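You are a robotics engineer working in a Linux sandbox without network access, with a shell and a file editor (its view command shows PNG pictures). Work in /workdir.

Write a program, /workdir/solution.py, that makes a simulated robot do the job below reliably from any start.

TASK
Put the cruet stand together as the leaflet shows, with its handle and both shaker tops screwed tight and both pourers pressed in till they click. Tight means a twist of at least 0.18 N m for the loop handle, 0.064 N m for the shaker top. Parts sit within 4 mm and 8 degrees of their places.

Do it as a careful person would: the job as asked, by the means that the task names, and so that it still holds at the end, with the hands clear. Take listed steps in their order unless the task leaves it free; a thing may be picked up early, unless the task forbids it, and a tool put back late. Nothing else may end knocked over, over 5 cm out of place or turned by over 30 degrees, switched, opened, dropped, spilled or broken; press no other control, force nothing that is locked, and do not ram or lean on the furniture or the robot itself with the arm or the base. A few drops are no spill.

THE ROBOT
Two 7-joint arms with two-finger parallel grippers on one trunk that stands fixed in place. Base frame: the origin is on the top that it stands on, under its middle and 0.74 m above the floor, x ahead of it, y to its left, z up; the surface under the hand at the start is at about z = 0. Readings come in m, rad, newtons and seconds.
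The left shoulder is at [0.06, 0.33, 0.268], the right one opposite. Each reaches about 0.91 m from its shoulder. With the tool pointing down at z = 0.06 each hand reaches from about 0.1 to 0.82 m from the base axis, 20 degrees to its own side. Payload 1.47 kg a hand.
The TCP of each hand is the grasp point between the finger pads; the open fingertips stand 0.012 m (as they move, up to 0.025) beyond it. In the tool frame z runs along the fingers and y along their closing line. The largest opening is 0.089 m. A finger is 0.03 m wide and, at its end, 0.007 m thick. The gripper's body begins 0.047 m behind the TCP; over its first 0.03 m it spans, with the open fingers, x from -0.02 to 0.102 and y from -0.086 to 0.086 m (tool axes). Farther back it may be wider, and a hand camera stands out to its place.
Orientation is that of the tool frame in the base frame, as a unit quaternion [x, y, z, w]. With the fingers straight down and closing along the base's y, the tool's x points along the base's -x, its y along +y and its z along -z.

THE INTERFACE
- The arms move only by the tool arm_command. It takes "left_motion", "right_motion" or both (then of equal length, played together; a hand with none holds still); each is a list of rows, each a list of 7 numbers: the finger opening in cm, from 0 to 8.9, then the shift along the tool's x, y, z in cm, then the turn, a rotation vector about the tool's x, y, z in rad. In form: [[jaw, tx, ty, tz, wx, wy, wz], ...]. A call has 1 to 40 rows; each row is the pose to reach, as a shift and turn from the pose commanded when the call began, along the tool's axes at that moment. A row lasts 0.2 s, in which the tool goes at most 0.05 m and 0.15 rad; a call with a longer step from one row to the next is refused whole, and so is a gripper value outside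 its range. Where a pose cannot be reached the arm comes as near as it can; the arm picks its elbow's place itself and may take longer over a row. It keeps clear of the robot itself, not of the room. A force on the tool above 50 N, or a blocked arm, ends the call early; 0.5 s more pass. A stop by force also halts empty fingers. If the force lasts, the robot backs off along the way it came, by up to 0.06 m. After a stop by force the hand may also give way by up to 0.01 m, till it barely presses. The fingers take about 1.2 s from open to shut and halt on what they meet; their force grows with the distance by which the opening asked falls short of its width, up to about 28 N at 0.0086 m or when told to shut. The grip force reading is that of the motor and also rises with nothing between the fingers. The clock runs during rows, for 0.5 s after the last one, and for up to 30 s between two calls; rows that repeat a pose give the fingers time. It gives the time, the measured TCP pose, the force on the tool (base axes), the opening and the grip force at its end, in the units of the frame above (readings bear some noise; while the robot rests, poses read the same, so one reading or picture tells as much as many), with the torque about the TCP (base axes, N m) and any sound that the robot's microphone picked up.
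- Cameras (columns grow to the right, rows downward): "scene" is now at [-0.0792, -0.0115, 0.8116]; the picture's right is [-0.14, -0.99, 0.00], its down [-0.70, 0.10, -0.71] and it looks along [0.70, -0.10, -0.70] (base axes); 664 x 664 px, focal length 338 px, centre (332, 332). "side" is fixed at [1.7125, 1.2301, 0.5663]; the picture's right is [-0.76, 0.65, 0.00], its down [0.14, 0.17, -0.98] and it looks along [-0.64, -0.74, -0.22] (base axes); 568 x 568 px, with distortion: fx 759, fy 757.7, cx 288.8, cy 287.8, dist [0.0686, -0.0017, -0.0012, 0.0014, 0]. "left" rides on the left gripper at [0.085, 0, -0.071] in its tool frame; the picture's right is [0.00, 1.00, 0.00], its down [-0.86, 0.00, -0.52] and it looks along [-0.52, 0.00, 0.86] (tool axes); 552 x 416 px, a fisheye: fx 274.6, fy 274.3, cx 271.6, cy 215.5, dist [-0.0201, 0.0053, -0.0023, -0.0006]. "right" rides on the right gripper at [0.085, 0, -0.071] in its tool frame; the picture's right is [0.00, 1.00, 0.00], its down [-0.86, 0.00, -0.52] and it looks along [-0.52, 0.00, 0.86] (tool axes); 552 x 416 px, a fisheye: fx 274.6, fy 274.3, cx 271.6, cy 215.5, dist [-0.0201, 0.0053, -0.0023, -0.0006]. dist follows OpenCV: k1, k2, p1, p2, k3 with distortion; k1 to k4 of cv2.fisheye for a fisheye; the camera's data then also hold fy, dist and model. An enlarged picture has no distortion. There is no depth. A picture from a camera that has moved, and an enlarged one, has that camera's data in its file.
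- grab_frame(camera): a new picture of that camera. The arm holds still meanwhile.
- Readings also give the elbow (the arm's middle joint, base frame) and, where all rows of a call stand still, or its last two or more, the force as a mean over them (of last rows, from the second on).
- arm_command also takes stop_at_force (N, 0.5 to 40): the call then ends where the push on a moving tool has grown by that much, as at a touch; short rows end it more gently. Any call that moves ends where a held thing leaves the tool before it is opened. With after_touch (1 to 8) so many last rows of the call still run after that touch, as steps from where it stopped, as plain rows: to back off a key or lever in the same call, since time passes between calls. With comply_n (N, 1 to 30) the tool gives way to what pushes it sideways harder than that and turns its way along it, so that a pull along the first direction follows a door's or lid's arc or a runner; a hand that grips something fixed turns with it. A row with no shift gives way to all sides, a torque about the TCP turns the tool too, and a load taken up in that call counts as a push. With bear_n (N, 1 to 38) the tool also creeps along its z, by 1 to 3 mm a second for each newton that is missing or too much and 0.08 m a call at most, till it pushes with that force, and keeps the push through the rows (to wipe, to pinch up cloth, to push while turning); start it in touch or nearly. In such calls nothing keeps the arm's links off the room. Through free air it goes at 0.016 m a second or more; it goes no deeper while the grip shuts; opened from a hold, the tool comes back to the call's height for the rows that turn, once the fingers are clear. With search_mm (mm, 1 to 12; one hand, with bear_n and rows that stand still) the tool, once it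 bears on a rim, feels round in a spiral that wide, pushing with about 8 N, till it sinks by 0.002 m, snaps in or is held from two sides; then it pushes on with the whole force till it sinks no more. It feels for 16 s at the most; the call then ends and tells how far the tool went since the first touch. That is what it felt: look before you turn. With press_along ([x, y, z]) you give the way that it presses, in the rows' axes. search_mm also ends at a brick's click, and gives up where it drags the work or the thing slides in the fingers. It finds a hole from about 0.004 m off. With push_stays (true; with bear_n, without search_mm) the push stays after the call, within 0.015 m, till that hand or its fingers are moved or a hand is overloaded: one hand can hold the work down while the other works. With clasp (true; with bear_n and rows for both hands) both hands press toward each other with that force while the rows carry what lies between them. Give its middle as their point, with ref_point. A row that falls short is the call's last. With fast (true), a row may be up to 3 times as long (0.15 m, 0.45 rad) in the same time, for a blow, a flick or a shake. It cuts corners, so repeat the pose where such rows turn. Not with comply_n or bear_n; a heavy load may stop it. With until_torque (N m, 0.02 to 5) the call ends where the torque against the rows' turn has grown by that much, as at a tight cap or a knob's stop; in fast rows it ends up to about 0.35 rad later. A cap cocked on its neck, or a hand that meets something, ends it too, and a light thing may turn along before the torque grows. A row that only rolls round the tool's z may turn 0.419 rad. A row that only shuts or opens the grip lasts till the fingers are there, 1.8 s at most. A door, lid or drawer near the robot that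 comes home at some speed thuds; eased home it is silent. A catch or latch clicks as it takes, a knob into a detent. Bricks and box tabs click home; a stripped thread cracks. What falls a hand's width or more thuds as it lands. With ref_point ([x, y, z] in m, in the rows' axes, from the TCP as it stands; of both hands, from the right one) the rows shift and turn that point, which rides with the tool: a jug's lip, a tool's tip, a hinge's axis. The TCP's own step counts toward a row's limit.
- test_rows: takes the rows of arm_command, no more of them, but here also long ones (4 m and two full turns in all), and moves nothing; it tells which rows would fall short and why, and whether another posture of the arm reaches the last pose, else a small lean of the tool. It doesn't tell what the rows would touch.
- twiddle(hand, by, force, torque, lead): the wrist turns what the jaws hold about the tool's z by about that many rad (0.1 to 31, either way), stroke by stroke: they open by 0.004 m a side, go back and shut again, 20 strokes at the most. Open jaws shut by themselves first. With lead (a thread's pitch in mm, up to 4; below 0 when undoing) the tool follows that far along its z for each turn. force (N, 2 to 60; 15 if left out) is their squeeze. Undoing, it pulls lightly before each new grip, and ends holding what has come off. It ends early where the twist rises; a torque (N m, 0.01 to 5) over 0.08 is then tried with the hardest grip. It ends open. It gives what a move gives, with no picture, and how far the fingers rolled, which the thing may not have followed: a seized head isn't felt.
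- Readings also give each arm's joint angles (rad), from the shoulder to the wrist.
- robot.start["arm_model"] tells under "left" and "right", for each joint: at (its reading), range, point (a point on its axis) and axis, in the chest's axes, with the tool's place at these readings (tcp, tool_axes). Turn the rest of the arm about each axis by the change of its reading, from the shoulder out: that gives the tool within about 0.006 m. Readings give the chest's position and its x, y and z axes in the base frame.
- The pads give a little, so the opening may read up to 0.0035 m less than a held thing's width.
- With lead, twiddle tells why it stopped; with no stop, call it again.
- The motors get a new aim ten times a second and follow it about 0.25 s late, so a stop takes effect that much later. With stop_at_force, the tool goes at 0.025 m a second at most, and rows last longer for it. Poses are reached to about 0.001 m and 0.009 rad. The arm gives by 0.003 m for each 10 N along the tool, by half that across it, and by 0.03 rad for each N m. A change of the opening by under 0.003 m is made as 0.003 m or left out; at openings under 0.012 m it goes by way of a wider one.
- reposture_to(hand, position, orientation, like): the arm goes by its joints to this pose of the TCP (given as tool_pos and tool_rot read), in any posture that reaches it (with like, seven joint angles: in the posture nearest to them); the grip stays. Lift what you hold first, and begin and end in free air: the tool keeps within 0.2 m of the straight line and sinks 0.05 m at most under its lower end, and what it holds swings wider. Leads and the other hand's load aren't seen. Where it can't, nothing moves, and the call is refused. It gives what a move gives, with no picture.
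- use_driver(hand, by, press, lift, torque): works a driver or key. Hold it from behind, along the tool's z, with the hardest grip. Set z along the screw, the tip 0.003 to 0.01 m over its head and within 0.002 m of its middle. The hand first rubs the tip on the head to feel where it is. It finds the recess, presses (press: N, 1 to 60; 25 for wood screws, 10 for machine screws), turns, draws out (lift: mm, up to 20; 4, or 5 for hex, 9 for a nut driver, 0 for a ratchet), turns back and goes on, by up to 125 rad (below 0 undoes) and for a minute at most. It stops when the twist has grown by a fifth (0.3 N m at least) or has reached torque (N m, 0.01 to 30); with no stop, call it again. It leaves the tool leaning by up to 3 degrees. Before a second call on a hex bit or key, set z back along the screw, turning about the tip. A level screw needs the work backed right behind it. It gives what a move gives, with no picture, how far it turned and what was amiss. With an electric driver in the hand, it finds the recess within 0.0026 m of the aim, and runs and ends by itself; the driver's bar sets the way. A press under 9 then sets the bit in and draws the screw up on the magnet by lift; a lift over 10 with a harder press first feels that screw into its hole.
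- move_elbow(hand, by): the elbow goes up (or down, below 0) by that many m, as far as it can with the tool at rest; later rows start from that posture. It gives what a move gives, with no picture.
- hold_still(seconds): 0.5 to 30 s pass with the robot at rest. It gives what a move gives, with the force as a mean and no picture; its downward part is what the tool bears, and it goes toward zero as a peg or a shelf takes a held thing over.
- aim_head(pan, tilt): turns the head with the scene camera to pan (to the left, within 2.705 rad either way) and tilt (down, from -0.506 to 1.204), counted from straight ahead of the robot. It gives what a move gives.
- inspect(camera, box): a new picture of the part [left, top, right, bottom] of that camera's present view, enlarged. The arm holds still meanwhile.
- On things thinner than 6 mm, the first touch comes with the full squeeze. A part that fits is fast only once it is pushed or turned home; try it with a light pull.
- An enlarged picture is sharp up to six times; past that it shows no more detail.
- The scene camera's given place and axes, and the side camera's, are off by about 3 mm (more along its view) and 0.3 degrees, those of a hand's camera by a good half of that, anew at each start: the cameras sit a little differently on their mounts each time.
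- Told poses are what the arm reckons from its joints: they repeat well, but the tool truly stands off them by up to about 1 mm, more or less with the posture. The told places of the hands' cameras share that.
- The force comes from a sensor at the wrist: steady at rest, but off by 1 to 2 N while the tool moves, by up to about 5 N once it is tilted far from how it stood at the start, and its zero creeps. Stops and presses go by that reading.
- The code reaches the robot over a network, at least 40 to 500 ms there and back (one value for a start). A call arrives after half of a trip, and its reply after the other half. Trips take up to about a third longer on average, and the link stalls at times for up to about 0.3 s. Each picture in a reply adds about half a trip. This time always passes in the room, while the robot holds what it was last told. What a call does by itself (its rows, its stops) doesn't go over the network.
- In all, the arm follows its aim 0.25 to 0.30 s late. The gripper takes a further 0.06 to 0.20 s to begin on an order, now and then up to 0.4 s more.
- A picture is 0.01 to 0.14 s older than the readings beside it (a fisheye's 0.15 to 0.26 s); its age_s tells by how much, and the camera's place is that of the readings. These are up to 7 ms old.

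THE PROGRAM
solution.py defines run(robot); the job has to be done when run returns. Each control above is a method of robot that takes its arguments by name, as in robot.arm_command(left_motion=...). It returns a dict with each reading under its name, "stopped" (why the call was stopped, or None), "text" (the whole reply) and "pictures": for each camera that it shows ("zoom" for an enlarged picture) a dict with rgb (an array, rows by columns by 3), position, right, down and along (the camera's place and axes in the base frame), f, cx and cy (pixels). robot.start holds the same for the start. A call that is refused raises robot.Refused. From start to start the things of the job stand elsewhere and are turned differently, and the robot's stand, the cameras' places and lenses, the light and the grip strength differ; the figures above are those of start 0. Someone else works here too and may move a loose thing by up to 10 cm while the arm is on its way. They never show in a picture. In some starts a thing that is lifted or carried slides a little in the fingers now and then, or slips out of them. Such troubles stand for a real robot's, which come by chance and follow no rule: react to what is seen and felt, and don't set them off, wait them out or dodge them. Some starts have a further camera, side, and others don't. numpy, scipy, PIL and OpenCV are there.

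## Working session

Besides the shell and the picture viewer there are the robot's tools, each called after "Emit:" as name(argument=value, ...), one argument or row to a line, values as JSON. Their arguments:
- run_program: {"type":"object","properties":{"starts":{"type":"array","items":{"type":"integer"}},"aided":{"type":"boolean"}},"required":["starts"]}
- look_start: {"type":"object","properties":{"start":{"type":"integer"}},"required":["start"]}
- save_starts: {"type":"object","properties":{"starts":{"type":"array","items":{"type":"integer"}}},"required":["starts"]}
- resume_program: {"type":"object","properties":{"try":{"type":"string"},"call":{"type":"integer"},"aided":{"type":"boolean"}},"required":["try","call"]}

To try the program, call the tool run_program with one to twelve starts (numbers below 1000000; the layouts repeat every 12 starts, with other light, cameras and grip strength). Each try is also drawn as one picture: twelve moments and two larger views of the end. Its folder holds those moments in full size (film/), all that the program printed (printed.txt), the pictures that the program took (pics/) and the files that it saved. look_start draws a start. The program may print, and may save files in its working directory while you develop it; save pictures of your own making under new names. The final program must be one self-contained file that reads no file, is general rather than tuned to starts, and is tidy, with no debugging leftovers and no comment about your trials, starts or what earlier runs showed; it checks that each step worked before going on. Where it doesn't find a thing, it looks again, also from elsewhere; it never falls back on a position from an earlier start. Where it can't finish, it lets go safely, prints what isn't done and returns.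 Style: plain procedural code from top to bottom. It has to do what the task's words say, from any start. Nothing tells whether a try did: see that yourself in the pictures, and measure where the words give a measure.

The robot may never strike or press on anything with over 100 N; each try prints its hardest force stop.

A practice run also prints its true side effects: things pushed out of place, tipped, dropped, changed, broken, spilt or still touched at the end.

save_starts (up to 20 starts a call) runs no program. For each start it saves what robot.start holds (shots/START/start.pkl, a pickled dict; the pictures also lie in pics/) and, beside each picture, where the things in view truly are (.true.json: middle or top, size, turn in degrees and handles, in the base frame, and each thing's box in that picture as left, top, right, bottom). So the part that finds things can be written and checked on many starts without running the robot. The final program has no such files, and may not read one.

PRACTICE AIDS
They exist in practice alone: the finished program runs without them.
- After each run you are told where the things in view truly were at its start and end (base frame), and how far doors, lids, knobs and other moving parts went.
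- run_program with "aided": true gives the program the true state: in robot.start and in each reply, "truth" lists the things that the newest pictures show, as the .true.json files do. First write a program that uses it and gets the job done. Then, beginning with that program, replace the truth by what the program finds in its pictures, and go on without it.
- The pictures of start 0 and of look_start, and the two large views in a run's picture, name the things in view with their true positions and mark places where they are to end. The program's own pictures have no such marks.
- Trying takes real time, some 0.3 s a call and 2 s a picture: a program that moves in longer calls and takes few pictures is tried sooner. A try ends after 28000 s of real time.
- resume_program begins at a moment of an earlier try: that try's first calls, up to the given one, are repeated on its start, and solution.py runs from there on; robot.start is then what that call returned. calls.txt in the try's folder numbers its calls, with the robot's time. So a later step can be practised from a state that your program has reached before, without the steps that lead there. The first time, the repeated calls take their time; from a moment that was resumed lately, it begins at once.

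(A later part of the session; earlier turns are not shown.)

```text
   INHAND oil [-0.3, 0.7, 0.3] tilt 0.001 0
   LOOK dish [503.0, -71.0, 0.0, -130.0, 0.0]
   LOOK carrier [502.5, -71.6, 6.0, -131.0, 0.0]
699 seat<fill_ring r [548.1, -62.5, 167.3, 179.9, -0.1] F[-0.4, 0.0, -1.7] T-0.01 w19.6 g28
703 seat<fill_ring r [548.6, -62.4, 128.9, 179.9, -0.1] F[-0.2, -0.2, 0.0] T-0.02 w19.6 g28 stopped in row 15 (right hand): the force on the tool changed by as much as was asked; the commanded pose now lies on the row's line, as far along as the tool got
   seat 0.003967226562849646
704 set_jaws<release r [548.6, -62.4, 128.9, 179.9, 0.0] F[-0.1, 0.2, -0.3] T-0.01 w34.4 g0
706 release<fill_ring r [548.5, -62.7, 189.0, 179.9, -0.0] F[-0.1, 0.3, -0.2] T-0.01 w34.4 g0
   LOOK oil [547.0, -63.0, 6.0, 93.0, 0.0]
   present [(4, 0)]
709 travel<park r [419.4, -359.8, 339.5, 180.0, 15.1] F[0.0, 0.1, -0.5] T-0.03 w34.4 g0
   take vinegar [447.0, 105.0, 127.0, 150.0, 0.0] 40.0 34
712 travel<take l [448.0, 105.7, 187.1, 150.0, -0.0] F[0.0, 0.3, -0.2] T0.0 w34.0 g0
   LOOK vinegar [447.0, 105.0, 4.0, 90.0, 0.0]
714 take<fill_ring l [447.9, 104.9, 162.2, 150.0, -0.0] F[0.5, 0.6, 0.2] T0.01 w34.0 g0
716 take<fill_ring l [447.5, 105.2, 126.4, 150.0, -0.0] F[0.1, -0.1, -0.2] T0.02 w34.0 g0
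718 set_jaws<take l [447.5, 105.1, 126.4, 150.0, -0.0] F[0.0, 0.2, -0.2] T0.01 w20.7 g28
720 travel<fill_ring l [446.9, 105.5, 211.2, 150.0, 0.1] F[-0.3, 0.7, -0.4] T0.01 w0.0 g20 stopped in row 4 (left hand): the held thing left the tool; the commanded pose is now the measured one
Traceback (most recent call last):
  File "solution.py", line 989, in run
    fill_ring(name)
    ~~~~~~~~~^^^^^^
  File "solution.py", line 860, in fill_ring
    travel(hand, carrying_to(hand, raised(ring_pose(name), 55), *goal[3:]))
    ~~~~~~^^^^^^^^^^^^^^^^^^^^^^^^^^^^^^^^^^^^^^^^^^^^^^^^^^^^^^^^^^^^^^^^^
  File "solution.py", line 355, in travel
    glide(hand, corner, 25 if held else 45)
    ~~~~~^^^^^^^^^^^^^^^^^^^^^^^^^^^^^^^^^^
  File "solution.py", line 301, in glide
    raise RuntimeError(f'the {hand} hand did not get where it should: {stopped or "it fell short"}')
RuntimeError: the left hand did not get where it should: stopped in row 4 (left hand): the held thing left the tool; the commanded pose is now the measured one

start 3: the program crashed; ended at 254 s after 143 calls; force stops 0; side effects: cruet picks is still touched; picture: runs/026_start3/film.png
truly, at the start (base frame, m): cruet stand dish middle [0.522, -0.132, 0.044], turned 4.0 degrees; ring carrier middle [0.448, -0.5, 0.038], turned 91.0 degrees; oil cruet middle [0.601, -0.443, 0.059], turned 91.0 degrees; vinegar cruet middle [0.447, 0.105, 0.059], turned 90.0 degrees; salt shaker middle [0.547, 0.105, 0.035], turned 90.0 degrees; pepper shaker middle [0.602, -0.523, 0.035], turned 91.0 degrees; toothpick holder middle [0.637, 0.1, 0.038], turned 90.0 degrees; loop handle middle [0.543, -0.599, 0.052], turned 91.0 degrees; pourer middle [0.543, 0.19, 0.016], turned -87.0 degrees; pourer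 middle [0.451, 0.175, 0.016], turned 150.0 degrees; shaker top middle [0.599, 0.204, 0.013], turned -80.0 degrees; shaker top middle [0.484, 0.338, 0.009], turned -84.0 degrees; cruet leaflet middle [0.227, -0.126, 0.133], turned 88.0 degrees; right cruet tray middle [0.547, 0.175, 0.008], turned 90.0 degrees
truly, at the end (base frame, m): cruet stand dish middle [0.501, -0.07, 0.044], turned 9.0 degrees; ring carrier middle [0.5, -0.063, 0.04], turned -171.0 degrees; oil cruet middle [0.601, -0.443, 0.059], turned 91.0 degrees; vinegar cruet middle [0.447, 0.105, 0.059], turned 90.0 degrees; salt shaker middle [0.547, 0.105, 0.035], turned 90.0 degrees; pepper shaker middle [0.602, -0.523, 0.035], turned 91.0 degrees; toothpick holder middle [0.637, 0.101, 0.111], turned 90.0 degrees; loop handle middle [0.501, -0.07, 0.122], turned -171.0 degrees; pourer middle [0.541, 0.189, 0.016], turned -175.0 degrees; pourer middle [0.45, 0.173, 0.016], turned -127.0 degrees; shaker top middle [0.599, 0.204, 0.013], turned -80.0 degrees; shaker top middle [0.484, 0.338, 0.009], turned -84.0 degrees; right cruet tray middle [0.547, 0.175, 0.008], turned 90.0 degrees; left cruet tray middle [0.502, -0.519, 0.01], turned 91.0 degrees; cruet leaflet middle [0.227, -0.126, 0.133], turned 88.0 degrees; red staff t-shirt middle [0.513, 0.487, 0.044], its own corners (two of the hem, then the upper outer ends) [[0.521, 0.392, 0.005], [0.494, 0.497, 0.002], [0.642, 0.406, 0.012], [0.453, 0.417, 0.001]], the middle of its top edge [0.545, 0.597, 0.005], 12% lying open
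, -160.1, 0.0] F[-1.3, -1.3, 4.0] T-0.07 w8.0 g28
230 fit_handle<run r [499.6, -70.5, 149.9, -162.2, 0.0] F[-1.3, -1.0, 4.0] T0.16 w8.0 g28
230 fit_handle<run r [499.6, -70.4, 149.9, -165.3, 0.0] F[-1.3, -1.5, 4.4] T0.22 w8.0 g28
231 fit_handle<run r [499.6, -70.3, 149.9, -168.1, 0.0] F[-1.3, -1.5, 4.4] T0.27 w8.0 g28
232 fit_handle<run r [499.6, -70.3, 149.9, -171.1, 0.0] F[-1.1, -1.7, 4.5] T0.39 w8.0 g28
   TWIST 8 0.39
234 set_jaws<fit_handle r [499.5, -70.3, 149.8, -171.1, 0.0] F[-0.1, -0.3, 0.4] T0.01 w13.6 g0
236 set_jaws<release r [499.6, -70.3, 149.8, -171.1, 0.0] F[-0.1, -0.3, 0.4] T0.01 w39.6 g0
237 release<fit_handle r [499.4, -70.5, 210.1, -171.1, 0.1] F[-0.1, -0.1, -0.2] T0.0 w39.6 g0
   LOOK dish [501.0, -70.0, 0.0, 9.0, 0.0]
   LOOK carrier [501.3, -71.4, 6.0, -171.0, 0.0]
   LOOK handle [501.0, -70.0, 74.0, -171.0, 0.0]
   present [(4, 0)]
241 travel<park r [421.0, -360.0, 340.4, -179.7, 14.7] F[0.0, -0.5, 0.0] T0.02 w39.6 g0
   take holder [637.0, 100.0, 68.0, 110.0, -30.0] 35.1 40
246 travel<take l [637.2, 100.9, 127.2, 110.1, -30.1] F[0.4, -0.7, 0.6] T0.0 w40.5 g0
   LOOK holder [637.0, 100.0, 4.0, 90.0, 0.0]
248 take<fill_ring l [636.9, 100.9, 102.5, 110.2, -30.2] F[0.3, 0.0, 0.7] T0.02 w40.5 g0
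250 take<fill_ring l [637.6, 101.1, 67.9, 110.2, -30.1] F[0.4, -0.4, 0.3] T0.02 w40.5 g0
252 set_jaws<take l [637.6, 101.0, 68.0, 110.2, -30.1] F[0.9, -0.1, 0.6] T0.05 w28.1 g28
   NO GOOD PATH [637. 100.  68. 110. -30.] [492. -20. 125. 240. -30.] [ 0.464  1.164  0.134  0.702 -0.447  1.702 -0.637]
254 travel<fill_ring l [636.8, 101.8, 140.7, 110.1, -30.1] F[0.3, -0.6, -0.4] T-0.01 w28.1 g28
Traceback (most recent call last):
  File "solution.py", line 985, in run
    fill_ring(name)
    ~~~~~~~~~^^^^^^
  File "solution.py", line 860, in fill_ring
    travel(hand, carrying_to(hand, raised(ring_pose(name), 55), *goal[3:]))
    ~~~~~~^^^^^^^^^^^^^^^^^^^^^^^^^^^^^^^^^^^^^^^^^^^^^^^^^^^^^^^^^^^^^^^^^
  File "solution.py", line 355, in travel
    glide(hand, corner, 25 if held else 45)
    ~~~~~^^^^^^^^^^^^^^^^^^^^^^^^^^^^^^^^^^
  File "solution.py", line 301, in glide
    raise RuntimeError(f'the {hand} hand did not get where it should: {stopped or "it fell short"}')
RuntimeError: the left hand did not get where it should: it fell short

start 4: the program crashed; ended at 294 s after 153 calls; force stops 0; side effects: cruet picks is still touched; picture: runs/026_start4/film.png
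truly, at the start (base frame, m): cruet stand dish middle [0.627, -0.084, 0.044], turned -78.0 degrees; ring carrier middle [0.467, -0.416, 0.038], turned 93.0 degrees; oil cruet middle [0.619, -0.353, 0.059], turned 93.0 degrees; vinegar cruet middle [0.447, 0.105, 0.059], turned 90.0 degrees; salt shaker middle [0.547, 0.105, 0.035], turned 90.0 degrees; pepper shaker middle [0.623, -0.433, 0.035], turned 93.0 degrees; toothpick holder middle [0.637, 0.1, 0.038], turned 90.0 degrees; loop handle middle [0.566, -0.511, 0.052], turned 93.0 degrees; pourer middle [0.485, 0.283, 0.016], turned -39.0 degrees; pourer middle [0.657, 0.176, 0.016], turned 58.0 degrees; shaker top middle [0.591, 0.345, 0.009], turned -152.0 degrees; shaker top middle [0.556, 0.157, 0.013], turned -49.0 degrees; cruet leaflet middle [0.219, -0.264, 0.133], turned 91.0 degrees; right cruet tray middle [0.547, 0.175, 0.008], turned 90.0 degrees
truly, at the end (base frame, m): cruet stand dish middle [0.501, -0.069, 0.044], turned -83.0 degrees; ring carrier middle [0.5, -0.062, 0.04], turned -173.0 degrees; oil cruet middle [0.619, -0.353, 0.059], turned 93.0 degrees; vinegar cruet middle [0.447, 0.105, 0.059], turned 90.0 degrees; salt shaker middle [0.547, 0.105, 0.035], turned 90.0 degrees; pepper shaker middle [0.623, -0.433, 0.035], turned 93.0 degrees; toothpick holder middle [0.635, 0.101, 0.121], turned 90.0 degrees; loop handle middle [0.501, -0.069, 0.122], turned -174.0 degrees; pourer middle [0.484, 0.281, 0.016], turned -122.0 degrees; pourer middle [0.655, 0.177, 0.016], turned 149.0 degrees; shaker top middle [0.591, 0.345, 0.009], turned -152.0 degrees; shaker top middle [0.556, 0.157, 0.013], turned -49.0 degrees; right cruet tray middle [0.547, 0.175, 0.008], turned 90.0 degrees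; cruet leaflet middle [0.219, -0.264, 0.133], turned 91.0 degrees; left cruet tray middle [0.522, -0.433, 0.01], turned 93.0 degrees; red staff t-shirt middle [0.512, 0.487, 0.044], its own corners (two of the hem, then the upper outer ends) [[0.521, 0.393, 0.005], [0.493, 0.497, 0.002], [0.642, 0.406, 0.012], [0.453, 0.417, 0.001]], the middle of its top edge [0.545, 0.598, 0.005], 12% lying open
49.8, -168.6, 0.1] F[0.9, -0.7, 2.7] T0.22 w8.1 g28
267 fit_handle<run r [500.0, -69.0, 149.8, -171.7, 0.1] F[2.1, 0.9, 2.4] T0.27 w8.1 g28
268 fit_handle<run r [500.0, -68.9, 149.8, -174.6, 0.1] F[1.2, -0.7, 2.8] T0.35 w8.1 g28
   TWIST 8 0.35
270 set_jaws<fit_handle r [498.8, -68.8, 147.7, -175.2, 0.1] F[-0.1, 0.0, -0.3] T0.0 w13.7 g0
271 set_jaws<release r [498.8, -68.8, 147.7, -175.2, 0.1] F[-0.3, 0.0, -0.4] T0.0 w39.5 g0
273 release<fit_handle r [498.2, -69.1, 207.7, -175.2, 0.1] F[-0.2, -0.1, -0.4] T0.01 w39.5 g0
   LOOK dish [501.0, -69.0, 0.0, -83.0, 0.0]
   LOOK carrier [501.0, -70.5, 6.0, -173.0, 0.0]
   LOOK handle [501.0, -69.0, 74.0, -174.0, 0.0]
   present [(4, 0)]
278 travel<park r [421.0, -361.1, 339.2, -179.9, 14.7] F[-0.1, -0.2, -0.7] T0.01 w39.5 g0
279 travel<park r [420.2, -359.5, 340.1, -179.9, 15.2] F[-0.2, 0.0, -0.7] T0.01 w39.5 g0
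   take holder [637.0, 100.0, 68.0, 110.0, -30.0] 35.1 40
284 travel<take l [638.0, 100.2, 128.9, 110.2, -29.8] F[0.4, -0.8, -0.2] T0.02 w40.0 g0
286 travel<take l [638.0, 100.1, 128.0, 109.8, -30.3] F[0.6, -0.5, -0.1] T0.04 w40.0 g0
   LOOK holder [637.0, 100.0, 4.0, 90.0, 0.0]
288 take<fill_ring l [636.6, 99.9, 103.0, 109.8, -30.3] F[0.5, -0.5, 0.0] T0.03 w40.0 g0
290 take<fill_ring l [637.5, 99.9, 67.7, 109.8, -30.3] F[0.6, -0.5, -0.1] T0.03 w40.0 g0
292 set_jaws<take l [637.5, 100.0, 67.9, 109.8, -29.8] F[0.4, -0.4, 0.3] T0.03 w28.0 g28
   NO GOOD PATH [637. 100.  68. 110. -30.] [495. -18. 125. 240. -30.] [ 0.463  1.157  0.133  0.714 -0.443  1.693 -0.644]
294 travel<fill_ring l [635.2, 100.8, 150.3, 110.1, -29.9] F[0.6, -0.7, -0.4] T0.03 w28.0 g28
Traceback (most recent call last):
  File "solution.py", line 985, in run
    fill_ring(name)
    ~~~~~~~~~^^^^^^
  File "solution.py", line 860, in fill_ring
    travel(hand, carrying_to(hand, raised(ring_pose(name), 55), *goal[3:]))
    ~~~~~~^^^^^^^^^^^^^^^^^^^^^^^^^^^^^^^^^^^^^^^^^^^^^^^^^^^^^^^^^^^^^^^^^
  File "solution.py", line 355, in travel
    glide(hand, corner, 25 if held else 45)
    ~~~~~^^^^^^^^^^^^^^^^^^^^^^^^^^^^^^^^^^
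  File "solution.py", line 301, in glide
    raise RuntimeError(f'the {hand} hand did not get where it should: {stopped or "it fell short"}')
RuntimeError: the left hand did not get where it should: it fell short

start 5: the program crashed; ended at 749 s after 436 calls; force stops 0; side effects: cruet pourer0 is still touched; picture: runs/026_start5/film.png
truly, at the start (base frame, m): cruet stand dish middle [0.586, -0.139, 0.044], turned 12.0 degrees; ring carrier middle [0.47, -0.462, 0.038], turned 98.0 degrees; oil cruet middle [0.616, -0.387, 0.059], turned 98.0 degrees; vinegar cruet middle [0.468, 0.095, 0.059], turned 96.0 degrees; salt shaker middle [0.567, 0.106, 0.035], turned 96.0 degrees; pepper shaker middle [0.627, -0.466, 0.035], turned 98.0 degrees; toothpick holder middle [0.657, 0.111, 0.038], turned 96.0 degrees; loop handle middle [0.577, -0.548, 0.052], turned 98.0 degrees; pourer middle [0.673, 0.288, 0.016], turned -13.0 degrees; pourer middle [0.584, 0.257, 0.016], turned -43.0 degrees; shaker top middle [0.468, 0.194, 0.013], turned 83.0 degrees; shaker top middle [0.56, 0.185, 0.013], turned 75.0 degrees; cruet leaflet middle [0.223, -0.038, 0.133], turned 86.0 degrees; right cruet tray middle [0.56, 0.176, 0.008], turned 96.0 degrees; red staff t-shirt middle [0.513, 0.487, 0.044], its own corners (two of the hem, then the upper outer ends) [[0.521, 0.392, 0.005], [0.494, 0.497, 0.002], [0.642, 0.406, 0.012], [0.453, 0.417, 0.001]], the middle of its top edge [0.545, 0.597, 0.005], 12% lying open; left cruet tray middle [0.527, -0.474, 0.01], turned 98.0 degrees
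truly, at the end (base frame, m): cruet stand dish middle [0.501, -0.083, 0.044], turned 29.0 degrees; ring carrier middle [0.497, -0.076, 0.04], turned -151.0 degrees; oil cruet middle [0.546, -0.09, 0.061], turned 97.0 degrees; vinegar cruet middle [0.483, -0.126, 0.061], turned 37.0 degrees; salt shaker middle [0.529, -0.038, 0.037], turned 115.0 degrees; pepper shaker middle [0.445, -0.082, 0.037], turned -60.0 degrees; toothpick holder middle [0.475, -0.037, 0.04], turned 36.0 degrees; loop handle middle [0.501, -0.083, 0.122], turned -148.0 degrees; pourer middle [0.479, -0.105, 0.206], turned -109.0 degrees; pourer middle [0.582, 0.255, 0.016], turned -125.0 degrees; shaker top middle [0.529, -0.038, 0.065], turned -8.0 degrees; shaker top middle [0.445, -0.082, 0.065], turned 24.0 degrees; cruet leaflet middle [0.223, -0.038, 0.133], turned 86.0 degrees; left cruet tray middle [0.527, -0.474, 0.01], turned 98.0 degrees; right cruet tray middle [0.56, 0.176, 0.008], turned 96.0 degrees
0.0, -0.3, 0.2] T0.0 w39.6 g0
   LOOK dish [501.0, -83.0, 0.0, 29.0, 0.0]
   LOOK carrier [501.1, -83.5, 6.0, -151.0, 0.0]
   LOOK oil [546.0, -90.0, 6.0, 97.0, 0.0]
   LOOK vinegar [483.0, -126.0, 6.0, 37.0, 0.0]
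   LOOK salt [529.0, -38.0, 6.0, 115.0, 0.0]
   LOOK pepper [445.0, -82.0, 6.0, -60.0, 0.0]
   LOOK holder [475.0, -37.0, 6.0, 36.0, 0.0]
   LOOK handle [501.0, -83.0, 74.0, -148.0, 0.0]
   LOOK top 1 [529.0, -38.0, 56.0, -8.0, 0.0]
   LOOK top 2 [445.0, -82.0, 56.0, 24.0, 0.0]
   take pourer 1 [505.0, 183.0, 33.0, 69.0, 45.0] 25.9 34
732 travel<take l [505.5, 183.3, 193.0, 69.0, 45.1] F[-1.0, -0.3, 1.0] T0.08 w33.6 g0
733 travel<take l [505.0, 182.3, 92.4, 68.9, 45.1] F[-1.1, -0.4, 1.2] T0.08 w33.6 g0
   LOOK pourer 1 [494.2, 152.5, 16.0, 71.0, 90.0]
735 take<fit_pourer l [504.5, 182.6, 68.3, 71.0, 45.0] F[-1.0, -0.3, 1.1] T0.08 w33.6 g0
737 take<fit_pourer l [504.9, 182.6, 33.3, 71.0, 45.0] F[-1.0, -0.3, 1.3] T0.08 w33.6 g0
738 set_jaws<take l [504.8, 182.7, 33.2, 71.0, 45.0] F[-1.0, -0.4, 1.4] T0.07 w23.7 g28
742 travel<fit_pourer l [504.3, 183.0, 213.3, 71.0, 45.0] F[-1.0, -0.4, 1.0] T0.07 w23.7 g28
744 travel<fit_pourer l [441.8, 54.9, 212.8, 70.9, 0.1] F[0.1, -0.3, 0.3] T-0.01 w23.7 g28
745 travel<fit_pourer l [442.0, 55.3, 213.6, 60.3, 0.2] F[0.1, -0.3, 0.5] T0.0 w23.7 g28
747 travel<fit_pourer l [470.0, -120.0, 212.3, 59.8, -40.0] F[1.1, -0.9, -0.4] T0.14 w23.7 g28
748 travel<fit_pourer l [470.3, -119.5, 212.6, 59.8, -40.0] F[1.3, -0.4, 0.1] T0.13 w23.7 g28
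749 travel<fit_pourer l [470.3, -119.5, 212.6, 59.8, -40.0] F[1.3, -0.5, 0.1] T0.13 w23.7 g28
Traceback (most recent call last):
  File "solution.py", line 990, in run
    fit_pourer('pourer 1', 'vinegar')
    ~~~~~~~~~~^^^^^^^^^^^^^^^^^^^^^^^
  File "solution.py", line 955, in fit_pourer
    travel(hand, carrying_to(hand, raised(things[cruet], 130), *goal[3:]))
    ~~~~~~^^^^^^^^^^^^^^^^^^^^^^^^^^^^^^^^^^^^^^^^^^^^^^^^^^^^^^^^^^^^^^^^
  File "solution.py", line 355, in travel
    glide(hand, corner, 25 if held else 45)
    ~~~~~^^^^^^^^^^^^^^^^^^^^^^^^^^^^^^^^^^
  File "solution.py", line 301, in glide
    raise RuntimeError(f'the {hand} hand did not get where it should: {stopped or "it fell short"}')
RuntimeError: the left hand did not get where it should: it fell short

start 6: the program crashed; ended at 80 s after 53 calls; force stops 0; side effects: none; picture: runs/026_start6/film.png
truly, at the start (base frame, m): cruet stand dish middle [0.563, -0.036, 0.044], turned 49.0 degrees; ring carrier middle [0.437, -0.322, 0.038], turned 81.0 degrees; oil cruet middle [0.598, -0.292, 0.059], turned 81.0 degrees; vinegar cruet middle [0.389, 0.264, 0.059], turned 89.0 degrees; salt shaker middle [0.489, 0.261, 0.035], turned 89.0 degrees; pepper shaker middle [0.585, -0.371, 0.035], turned 81.0 degrees; toothpick holder middle [0.579, 0.254, 0.038], turned 89.0 degrees; loop handle middle [0.514, -0.436, 0.052], turned 81.0 degrees; pourer middle [0.445, 0.474, 0.015], turned 97.0 degrees; pourer middle [0.391, 0.329, 0.016], turned -118.0 degrees; shaker top middle [0.607, 0.337, 0.013], turned -64.0 degrees; shaker top middle [0.481, 0.35, 0.013], turned 137.0 degrees; cruet leaflet middle [0.169, 0.002, 0.133], turned 87.0 degrees; right cruet tray middle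 [0.491, 0.331, 0.008], turned 89.0 degrees; left cruet tray middle [0.487, -0.35, 0.01], turned 81.0 degrees
truly, at the end (base frame, m): cruet stand dish middle [0.5, 0.01, 0.044], turned 10.0 degrees; ring carrier middle [0.537, -0.025, 0.04], turned -168.0 degrees; oil cruet middle [0.598, -0.292, 0.059], turned 81.0 degrees; vinegar cruet middle [0.389, 0.264, 0.059], turned 89.0 degrees; salt shaker middle [0.489, 0.261, 0.035], turned 89.0 degrees; pepper shaker middle [0.585, -0.371, 0.035], turned 81.0 degrees; toothpick holder middle [0.579, 0.254, 0.038], turned 89.0 degrees; loop handle middle [0.514, -0.436, 0.052], turned 81.0 degrees; pourer middle [0.445, 0.474, 0.015], turned 97.0 degrees; pourer middle [0.391, 0.329, 0.016], turned -118.0 degrees; shaker top middle [0.607, 0.337, 0.013], turned -64.0 degrees; shaker top middle [0.481, 0.35, 0.013], turned 137.0 degrees; cruet leaflet middle [0.176, 0.002, 0.133], turned 89.0 degrees; right cruet tray middle [0.491, 0.331, 0.008], turned 89.0 degrees; left cruet tray middle [0.487, -0.35, 0.01], turned 81.0 degrees; red staff t-shirt middle [0.462, 0.637, 0.044], its own corners (two of the hem, then the upper outer ends) [[0.471, 0.543, 0.005], [0.443, 0.647, 0.002], [0.592, 0.556, 0.012], [0.403, 0.567, 0.001]], the middle of its top edge [0.495, 0.748, 0.005], 12% lying open
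0, 0.0, 10.0, 0.0]
44 travel<calibrate r [499.8, 10.2, 149.9, -32.2, 0.1] F[-0.3, -0.1, 0.2] T0.01 w39.7 g0
   LOOK dish [500.0, 10.0, 0.0, 10.0, 0.0]
49 travel<park r [419.4, -359.6, 341.0, -180.0, 15.1] F[-0.3, -0.2, 0.2] T0.02 w39.7 g0
54 travel<calibrate l [498.5, 9.4, 149.3, 34.0, 0.3] F[0.4, 0.2, -0.4] T0.0 w88.7 g0
55 travel<calibrate l [500.0, 10.3, 150.6, 34.0, -0.3] F[0.6, 0.0, -0.3] T0.0 w88.7 g0
   LOOK dish [500.0, 10.0, 0.0, 10.0, 0.0]
59 travel<calibrate l [499.9, 10.3, 150.7, 143.9, 0.3] F[0.2, -0.1, -0.3] T0.0 w88.7 g0
   LOOK dish [500.0, 10.0, 0.0, 10.0, 0.0]
64 travel<calibrate l [499.7, 10.3, 150.2, -106.1, -0.0] F[0.3, 0.1, -0.1] T0.0 w88.7 g0
   LOOK dish [500.0, 10.0, 0.0, 10.0, 0.0]
67 travel<park l [420.1, 360.7, 339.1, 179.9, 15.2] F[0.1, 0.1, -0.2] T0.0 w88.7 g0
   take carrier [429.0, -321.0, 72.0, -189.0, 0.0] 40.0 40
69 travel<take r [427.8, -320.7, 132.3, 170.8, 0.0] F[-0.1, -0.1, 0.1] T0.0 w39.7 g0
   LOOK carrier [428.6, -320.7, 4.0, 81.0, 0.0]
71 take<fit_carrier r [427.8, -320.9, 108.0, 170.8, 0.1] F[-0.1, 0.0, 0.2] T0.01 w39.7 g0
73 take<fit_carrier r [428.1, -320.3, 72.4, 170.8, 0.1] F[-0.2, -0.2, 0.1] T0.01 w39.7 g0
75 set_jaws<take r [428.1, -320.3, 72.5, 170.8, 0.1] F[0.1, 0.1, 0.2] T0.0 w18.0 g28
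77 travel<fit_carrier r [428.2, -320.7, 132.2, 170.8, 0.0] F[-0.4, 0.1, -1.6] T0.0 w18.0 g28
80 travel<fit_carrier r [499.8, 9.4, 183.1, -79.8, -0.3] F[0.0, -0.2, 0.0] T0.0 w0.0 g16 stopped in row 15 (right hand): the held thing left the tool; the commanded pose is now the measured one
Traceback (most recent call last):
  File "solution.py", line 982, in run
    fit_carrier()
    ~~~~~~~~~~~^^
  File "solution.py", line 800, in fit_carrier
    travel(hand, carrying_to(hand, raised(things['dish'], 115), yaw, 0))
    ~~~~~~^^^^^^^^^^^^^^^^^^^^^^^^^^^^^^^^^^^^^^^^^^^^^^^^^^^^^^^^^^^^^^
  File "solution.py", line 355, in travel
    glide(hand, corner, 25 if held else 45)
    ~~~~~^^^^^^^^^^^^^^^^^^^^^^^^^^^^^^^^^^
  File "solution.py", line 301, in glide
    raise RuntimeError(f'the {hand} hand did not get where it should: {stopped or "it fell short"}')
RuntimeError: the right hand did not get where it should: stopped in row 15 (right hand): the held thing left the tool; the commanded pose is now the measured one

start 7: the program ran to its end; ended at 877 s after 495 calls; force stops 0; side effects: none; picture: runs/026_start7/film.png
truly, at the start (base frame, m): cruet stand dish middle [0.516, 0.134, 0.044], turned 83.0 degrees; ring carrier middle [0.42, -0.179, 0.038], turned 88.0 degrees; oil cruet middle [0.577, -0.13, 0.059], turned 88.0 degrees; vinegar cruet middle [0.397, 0.355, 0.059], turned 90.0 degrees; salt shaker middle [0.497, 0.355, 0.035], turned 90.0 degrees; pepper shaker middle [0.573, -0.21, 0.035], turned 88.0 degrees; toothpick holder middle [0.587, 0.35, 0.038], turned 90.0 degrees; loop handle middle [0.511, -0.283, 0.052], turned 88.0 degrees; pourer middle [0.411, 0.452, 0.016], turned -83.0 degrees; pourer middle [0.496, 0.588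, 0.012], turned 29.0 degrees; shaker top middle [0.535, 0.417, 0.013], turned -179.0 degrees; shaker top middle [0.472, 0.435, 0.013], turned 14.0 degrees; cruet leaflet middle [0.176, -0.006, 0.133], turned 93.0 degrees; right cruet tray middle [0.497, 0.425, 0.008], turned 90.0 degrees; left cruet tray middle [0.474, -0.201, 0.01], turned 88.0 degrees
truly, at the end (base frame, m): cruet stand dish middle [0.502, 0.048, 0.044], turned 56.0 degrees; ring carrier middle [0.506, 0.055, 0.04], turned 146.0 degrees; oil cruet middle [0.517, 0.003, 0.061], turned 158.0 degrees; vinegar cruet middle [0.454, 0.044, 0.061], turned -74.0 degrees; salt shaker middle [0.557, 0.043, 0.037], turned 8.0 degrees; pepper shaker middle [0.477, 0.095, 0.037], turned -178.0 degrees; toothpick holder middle [0.53, 0.091, 0.04], turned -121.0 degrees; loop handle middle [0.502, 0.048, 0.122], turned -27.0 degrees; pourer middle [0.454, 0.044, 0.131], turned -126.0 degrees; pourer middle [0.517, 0.003, 0.131], turned -79.0 degrees; shaker top middle [0.557, 0.043, 0.065], turned 109.0 degrees; shaker top middle [0.477, 0.095, 0.065], turned -91.0 degrees; right cruet tray middle [0.497, 0.425, 0.008], turned 90.0 degrees; left cruet tray middle [0.474, -0.201, 0.01], turned 88.0 degrees
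 -12.9, 197.5, 89.9, -45.1] F[1.3, 1.2, 1.4] T0.13 w33.6 g0
   LOOK pourer 2 [516.0, 4.0, 105.0, -80.0, 0.0]
   LOOK oil [516.0, 4.0, 6.0, 157.0, 0.0]
   press [516.   4. 155. 110.   0.] 13.672069054324016
847 travel<fit_pourer l [515.7, 4.1, 209.7, 110.0, -0.3] F[-0.4, 0.1, 0.3] T0.0 w11.5 g0
   LOOK pourer 2 [516.0, 4.0, 105.0, -80.0, 0.0]
   LOOK oil [516.0, 4.0, 6.0, 157.0, 0.0]
849 fit_pourer<run l [516.3, 4.8, 174.7, 110.0, 0.1] F[-0.2, 0.2, 0.4] T0.01 w11.5 g0
852 fit_pourer<run l [516.7, 3.9, 155.3, 110.0, 0.1] F[-0.3, -0.3, 1.1] T0.01 w11.5 g0 stopped in row 10 (left hand): the force on the tool changed by as much as was asked; the commanded pose now lies on the row's line, as far along as the tool got
853 push<fit_pourer l [517.2, 3.2, 155.1, 110.0, 0.2] F[-2.0, 0.6, 9.1] T0.01 w11.5 g0
854 push<fit_pourer l [517.2, 3.1, 155.1, 110.0, 0.2] F[-2.1, 0.6, 9.0] T0.01 w11.5 g0
855 push<fit_pourer l [516.9, 3.0, 155.0, 110.0, 0.3] F[-1.5, 1.0, 10.4] T0.01 w11.5 g0
857 push<fit_pourer l [517.4, 2.8, 154.8, 110.0, 0.6] F[-3.4, 1.5, 18.0] T0.01 w12.0 g0
858 push<fit_pourer l [517.0, 2.8, 154.8, 110.0, 0.6] F[-1.9, 1.5, 16.2] T0.02 w12.0 g0
859 push<fit_pourer l [516.7, 3.2, 154.7, 110.0, 0.8] F[-1.4, 0.7, 17.2] T0.02 w12.0 g1
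860 push<fit_pourer l [517.2, 3.1, 154.3, 110.0, 0.8] F[-2.8, 1.4, 23.3] T0.02 w12.3 g1
862 push<fit_pourer l [516.6, 3.2, 153.5, 110.0, 0.8] F[-3.6, 2.1, 24.6] T0.04 w12.3 g2 heard: snap
863 push<fit_pourer l [516.3, 3.4, 153.4, 110.0, 0.9] F[-1.9, 0.6, 23.4] T0.02 w12.3 g1
864 push<fit_pourer l [516.3, 3.1, 153.3, 110.0, 1.1] F[-4.1, 2.4, 31.3] T0.03 w12.9 g2
865 push<fit_pourer l [516.2, 3.2, 153.3, 110.0, 1.2] F[-3.2, 1.1, 30.4] T0.03 w12.9 g2
867 push<fit_pourer l [516.2, 3.4, 153.2, 110.1, 1.3] F[-2.1, 1.4, 32.2] T0.02 w13.2 g3
868 push<fit_pourer l [516.3, 3.4, 153.1, 110.1, 1.5] F[-4.2, 1.9, 38.1] T0.03 w13.7 g3
869 push<fit_pourer l [516.1, 3.3, 153.1, 110.1, 1.6] F[-2.8, 1.7, 37.6] T0.03 w13.7 g4
871 push<fit_pourer l [516.0, 3.6, 153.1, 110.1, 1.9] F[-1.2, 1.4, 37.9] T0.0 w12.9 g0
872 fit_pourer<run l [514.9, 3.7, 163.3, 110.1, 2.0] F[0.1, 0.6, 0.3] T0.02 w8.4 g0 stopped in row 3 (left hand): the held thing left the tool; the commanded pose is now the measured one
874 fit_pourer<run l [516.5, 4.0, 210.1, 110.1, 0.1] F[-0.1, 0.4, -0.3] T0.01 w11.5 g0
   LOOK pourer 2 [517.0, 3.0, 104.0, -79.0, 0.0]
   LOOK oil [517.0, 3.0, 6.0, 158.0, 0.0]
877 travel<park l [419.7, 359.9, 340.2, 179.9, 15.1] F[0.1, 0.2, -0.2] T0.0 w11.5 g0

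start 8: the program crashed; ended at 267 s after 144 calls; force stops 0; side effects: cruet picks is still touched; picture: runs/026_start8/film.png
truly, at the start (base frame, m): cruet stand dish middle [0.613, -0.135, 0.044], turned 176.0 degrees; ring carrier middle [0.492, -0.409, 0.038], turned 91.0 degrees; oil cruet middle [0.646, -0.353, 0.059], turned 91.0 degrees; vinegar cruet middle [0.447, 0.105, 0.059], turned 90.0 degrees; salt shaker middle [0.547, 0.105, 0.035], turned 90.0 degrees; pepper shaker middle [0.647, -0.433, 0.035], turned 91.0 degrees; toothpick holder middle [0.637, 0.1, 0.038], turned 90.0 degrees; loop handle middle [0.587, -0.508, 0.052], turned 91.0 degrees; pourer middle [0.629, 0.316, 0.015], turned 66.0 degrees; pourer middle [0.481, 0.153, 0.016], turned 159.0 degrees; shaker top middle [0.584, 0.162, 0.013], turned 5.0 degrees; shaker top middle [0.553, 0.342, 0.009], turned 46.0 degrees; cruet leaflet middle [0.223, -0.028, 0.133], turned 100.0 degrees; right cruet tray middle [0.547, 0.175, 0.008], turned 90.0 degrees; red staff t-shirt middle [0.513, 0.487, 0.044], its own corners (two of the hem, then the upper outer ends) [[0.521, 0.392, 0.005], [0.494, 0.497, 0.002], [0.642, 0.406, 0.012], [0.453, 0.417, 0.001]], the middle of its top edge [0.545, 0.597, 0.005], 12% lying open
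truly, at the end (base frame, m): cruet stand dish middle [0.5, -0.07, 0.044], turned -173.0 degrees; ring carrier middle [0.5, -0.062, 0.04], turned -173.0 degrees; oil cruet middle [0.646, -0.353, 0.059], turned 91.0 degrees; vinegar cruet middle [0.447, 0.105, 0.059], turned 90.0 degrees; salt shaker middle [0.547, 0.105, 0.035], turned 90.0 degrees; pepper shaker middle [0.646, -0.433, 0.035], turned 91.0 degrees; toothpick holder middle [0.635, 0.1, 0.121], turned 90.0 degrees; loop handle middle [0.5, -0.07, 0.122], turned -167.0 degrees; pourer middle [0.629, 0.316, 0.015], turned 66.0 degrees; pourer middle [0.479, 0.153, 0.016], turned 178.0 degrees; shaker top middle [0.584, 0.162, 0.013], turned 5.0 degrees; shaker top middle [0.553, 0.342, 0.009], turned 46.0 degrees; right cruet tray middle [0.547, 0.175, 0.008], turned 90.0 degrees; left cruet tray middle [0.546, -0.429, 0.01], turned 91.0 degrees; red staff t-shirt middle [0.513, 0.487, 0.044], its own corners (two of the hem, then the upper outer ends) [[0.521, 0.392, 0.005], [0.494, 0.497, 0.002], [0.642, 0.406, 0.012], [0.453, 0.417, 0.001]], the middle of its top edge [0.545, 0.597, 0.005], 12% lying open; cruet leaflet middle [0.223, -0.028, 0.133], turned 100.0 degrees
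0, -158.6, 0.1] F[-1.0, -0.5, 3.0] T0.32 w8.2 g28
241 fit_handle<run r [500.7, -70.2, 150.0, -161.6, 0.1] F[-1.9, -1.6, 4.0] T0.36 w8.2 g28
242 fit_handle<run r [500.7, -70.0, 150.0, -164.5, 0.1] F[-1.1, -1.5, 4.5] T0.39 w8.2 g28
242 fit_handle<run r [500.6, -69.5, 150.1, -167.6, 0.1] F[-1.5, -0.6, 3.4] T0.33 w8.2 g28
   TWIST 8 0.34
245 set_jaws<fit_handle r [500.6, -69.5, 150.1, -167.5, 0.1] F[-0.4, 0.2, -0.4] T0.0 w13.6 g0
246 set_jaws<release r [500.6, -69.5, 150.1, -167.5, 0.1] F[-0.5, 0.2, -0.3] T0.0 w39.4 g0
248 release<fit_handle r [500.9, -69.3, 210.5, -167.5, 0.0] F[0.0, 0.0, 0.0] T0.0 w39.4 g0
   LOOK dish [500.0, -70.0, 0.0, -173.0, 0.0]
   LOOK carrier [501.0, -70.5, 6.0, -173.0, 0.0]
   LOOK handle [500.0, -70.0, 74.0, -167.0, 0.0]
   present [(4, 0)]
252 travel<park r [420.1, -360.5, 339.7, -179.7, 14.9] F[-0.2, 0.4, 0.1] T-0.02 w39.4 g0
   take holder [637.0, 100.0, 68.0, 110.0, -30.0] 35.1 40
258 travel<take l [636.5, 99.1, 128.9, 110.0, -29.7] F[0.1, 0.0, 0.2] T0.01 w40.1 g0
259 travel<take l [637.7, 100.2, 128.4, 110.2, -30.0] F[-0.2, -0.1, 0.0] T-0.02 w40.1 g0
   LOOK holder [637.0, 100.0, 4.0, 90.0, 0.0]
261 take<fill_ring l [637.8, 100.1, 103.8, 110.2, -30.0] F[-0.3, 0.3, 0.4] T-0.02 w40.1 g0
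263 take<fill_ring l [637.6, 100.8, 67.4, 110.1, -30.1] F[-0.3, 0.1, 0.0] T-0.03 w40.1 g0
265 set_jaws<take l [637.6, 100.7, 67.6, 110.1, -30.1] F[-0.4, -0.1, 0.7] T-0.03 w27.9 g28
   NO GOOD PATH [637. 100.  68. 110. -30.] [494. -19. 125. 230. -30.] [ 0.466  1.162  0.127  0.703 -0.44   1.698 -0.642]
267 travel<fill_ring l [634.7, 101.1, 150.5, 110.1, -30.1] F[0.1, -0.1, -0.2] T0.0 w27.9 g28
Traceback (most recent call last):
  File "solution.py", line 985, in run
    fill_ring(name)
    ~~~~~~~~~^^^^^^
  File "solution.py", line 860, in fill_ring
    travel(hand, carrying_to(hand, raised(ring_pose(name), 55), *goal[3:]))
    ~~~~~~^^^^^^^^^^^^^^^^^^^^^^^^^^^^^^^^^^^^^^^^^^^^^^^^^^^^^^^^^^^^^^^^^
  File "solution.py", line 355, in travel
    glide(hand, corner, 25 if held else 45)
    ~~~~~^^^^^^^^^^^^^^^^^^^^^^^^^^^^^^^^^^
  File "solution.py", line 301, in glide
    raise RuntimeError(f'the {hand} hand did not get where it should: {stopped or "it fell short"}')
RuntimeError: the left hand did not get where it should: it fell short

start 9: the program crashed; ended at 810 s after 449 calls; force stops 0; side effects: cruet pourer0 is still touched; picture: runs/026_start9/film.png
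truly, at the start (base frame, m): cruet stand dish middle [0.589, -0.125, 0.044], turned -151.0 degrees; ring carrier middle [0.476, -0.408, 0.038], turned 87.0 degrees; oil cruet middle [0.633, -0.362, 0.059], turned 87.0 degrees; vinegar cruet middle [0.463, 0.099, 0.059], turned 90.0 degrees; salt shaker middle [0.563, 0.099, 0.035], turned 90.0 degrees; pepper shaker middle [0.629, -0.442, 0.035], turned 87.0 degrees; toothpick holder middle [0.653, 0.093, 0.038], turned 90.0 degrees; loop handle middle [0.565, -0.513, 0.052], turned 87.0 degrees; pourer middle [0.527, 0.221, 0.016], turned -136.0 degrees; pourer middle [0.449, 0.318, 0.014], turned 109.0 degrees; shaker top middle [0.624, 0.272, 0.013], turned 17.0 degrees; shaker top middle [0.58, 0.18, 0.013], turned 35.0 degrees; cruet leaflet middle [0.231, -0.037, 0.133], turned 98.0 degrees; right cruet tray middle [0.563, 0.169, 0.008], turned 90.0 degrees; left cruet tray middle [0.529, -0.431, 0.01], turned 87.0 degrees; red staff t-shirt middle [0.513, 0.487, 0.044], its own corners (two of the hem, then the upper outer ends) [[0.521, 0.392, 0.005], [0.494, 0.497, 0.002], [0.642, 0.406, 0.012], [0.453, 0.417, 0.001]], the middle of its top edge [0.545, 0.597, 0.005], 12% lying open
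truly, at the end (base frame, m): cruet stand dish middle [0.502, -0.082, 0.044], turned -150.0 degrees; ring carrier middle [0.498, -0.075, 0.04], turned -150.0 degrees; oil cruet middle [0.547, -0.09, 0.061], turned 80.0 degrees; vinegar cruet middle [0.486, -0.125, 0.061], turned 40.0 degrees; salt shaker middle [0.53, -0.037, 0.037], turned 76.0 degrees; pepper shaker middle [0.449, -0.084, 0.037], turned -151.0 degrees; toothpick holder middle [0.476, -0.038, 0.04], turned 31.0 degrees; loop handle middle [0.502, -0.082, 0.122], turned -146.0 degrees; pourer middle [0.482, -0.103, 0.206], turned -109.0 degrees; pourer middle [0.449, 0.318, 0.014], turned 109.0 degrees; shaker top middle [0.53, -0.037, 0.065], turned -77.0 degrees; shaker top middle [0.449, -0.084, 0.065], turned -10.0 degrees; cruet leaflet middle [0.231, -0.037, 0.133], turned 98.0 degrees; left cruet tray middle [0.529, -0.431, 0.01], turned 87.0 degrees; right cruet tray middle [0.563, 0.169, 0.008], turned 90.0 degrees
rier [502.3, -82.4, 6.0, -150.0, 0.0]
   LOOK oil [547.0, -90.0, 6.0, 80.0, 0.0]
   LOOK vinegar [486.0, -125.0, 6.0, 40.0, 0.0]
   LOOK salt [530.0, -37.0, 6.0, 76.0, 0.0]
   LOOK pepper [449.0, -84.0, 6.0, -151.0, 0.0]
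   LOOK holder [476.0, -38.0, 6.0, 31.0, 0.0]
   LOOK handle [502.0, -82.0, 74.0, -146.0, 0.0]
   LOOK top 1 [530.0, -37.0, 56.0, -77.0, 0.0]
   LOOK top 2 [449.0, -84.0, 56.0, -10.0, 0.0]
   take pourer 1 [507.0, 183.0, 33.0, 68.0, 45.0] 25.4 34
786 travel<take l [502.1, -81.9, 213.4, -146.1, 0.2] F[0.3, -0.2, 0.1] T-0.01 w33.7 g0
791 travel<take l [507.3, 182.8, 213.1, 68.4, 45.0] F[-0.1, -0.2, -0.1] T0.01 w33.7 g0
793 travel<take l [506.6, 182.5, 93.2, 68.2, 45.2] F[0.1, -0.3, 0.2] T-0.01 w33.7 g0
   LOOK pourer 1 [495.2, 152.8, 16.0, 68.8, 90.0]
795 take<fit_pourer l [506.8, 183.2, 68.3, 68.7, 45.1] F[0.0, -0.4, 0.1] T0.0 w33.7 g0
797 take<fit_pourer l [507.0, 182.4, 33.8, 68.7, 45.1] F[0.1, -0.6, 0.0] T-0.02 w33.7 g0
799 set_jaws<take l [507.1, 182.5, 34.0, 68.7, 45.1] F[0.4, -0.1, 0.4] T-0.02 w23.6 g28
802 travel<fit_pourer l [506.8, 182.6, 213.9, 68.7, 45.1] F[0.0, -0.4, 0.0] T-0.02 w23.6 g27
804 travel<fit_pourer l [442.3, 55.4, 213.3, 68.7, -0.1] F[0.3, -0.1, 0.3] T0.0 w23.6 g28
806 travel<fit_pourer l [442.7, 56.5, 212.8, 60.1, -0.1] F[0.3, -0.2, 0.4] T0.01 w23.6 g28
808 travel<fit_pourer l [472.6, -118.8, 212.9, 60.0, -40.1] F[0.3, 0.1, 0.3] T0.02 w23.6 g27
809 travel<fit_pourer l [472.6, -118.7, 212.8, 60.0, -40.0] F[0.2, 0.1, 0.3] T0.02 w23.6 g28
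810 travel<fit_pourer l [472.9, -118.6, 211.4, 60.0, -40.0] F[0.4, 0.0, 0.3] T0.04 w23.6 g28
Traceback (most recent call last):
  File "solution.py", line 990, in run
    fit_pourer('pourer 1', 'vinegar')
    ~~~~~~~~~~^^^^^^^^^^^^^^^^^^^^^^^
  File "solution.py", line 955, in fit_pourer
    travel(hand, carrying_to(hand, raised(things[cruet], 130), *goal[3:]))
    ~~~~~~^^^^^^^^^^^^^^^^^^^^^^^^^^^^^^^^^^^^^^^^^^^^^^^^^^^^^^^^^^^^^^^^
  File "solution.py", line 355, in travel
    glide(hand, corner, 25 if held else 45)
    ~~~~~^^^^^^^^^^^^^^^^^^^^^^^^^^^^^^^^^^
  File "solution.py", line 301, in glide
    raise RuntimeError(f'the {hand} hand did not get where it should: {stopped or "it fell short"}')
RuntimeError: the left hand did not get where it should: it fell short

start 10: the program crashed; ended at 284 s after 163 calls; force stops 0; side effects: cruet pepper is still touched; cruet leaflet is still touched; picture: runs/026_start10/film.png
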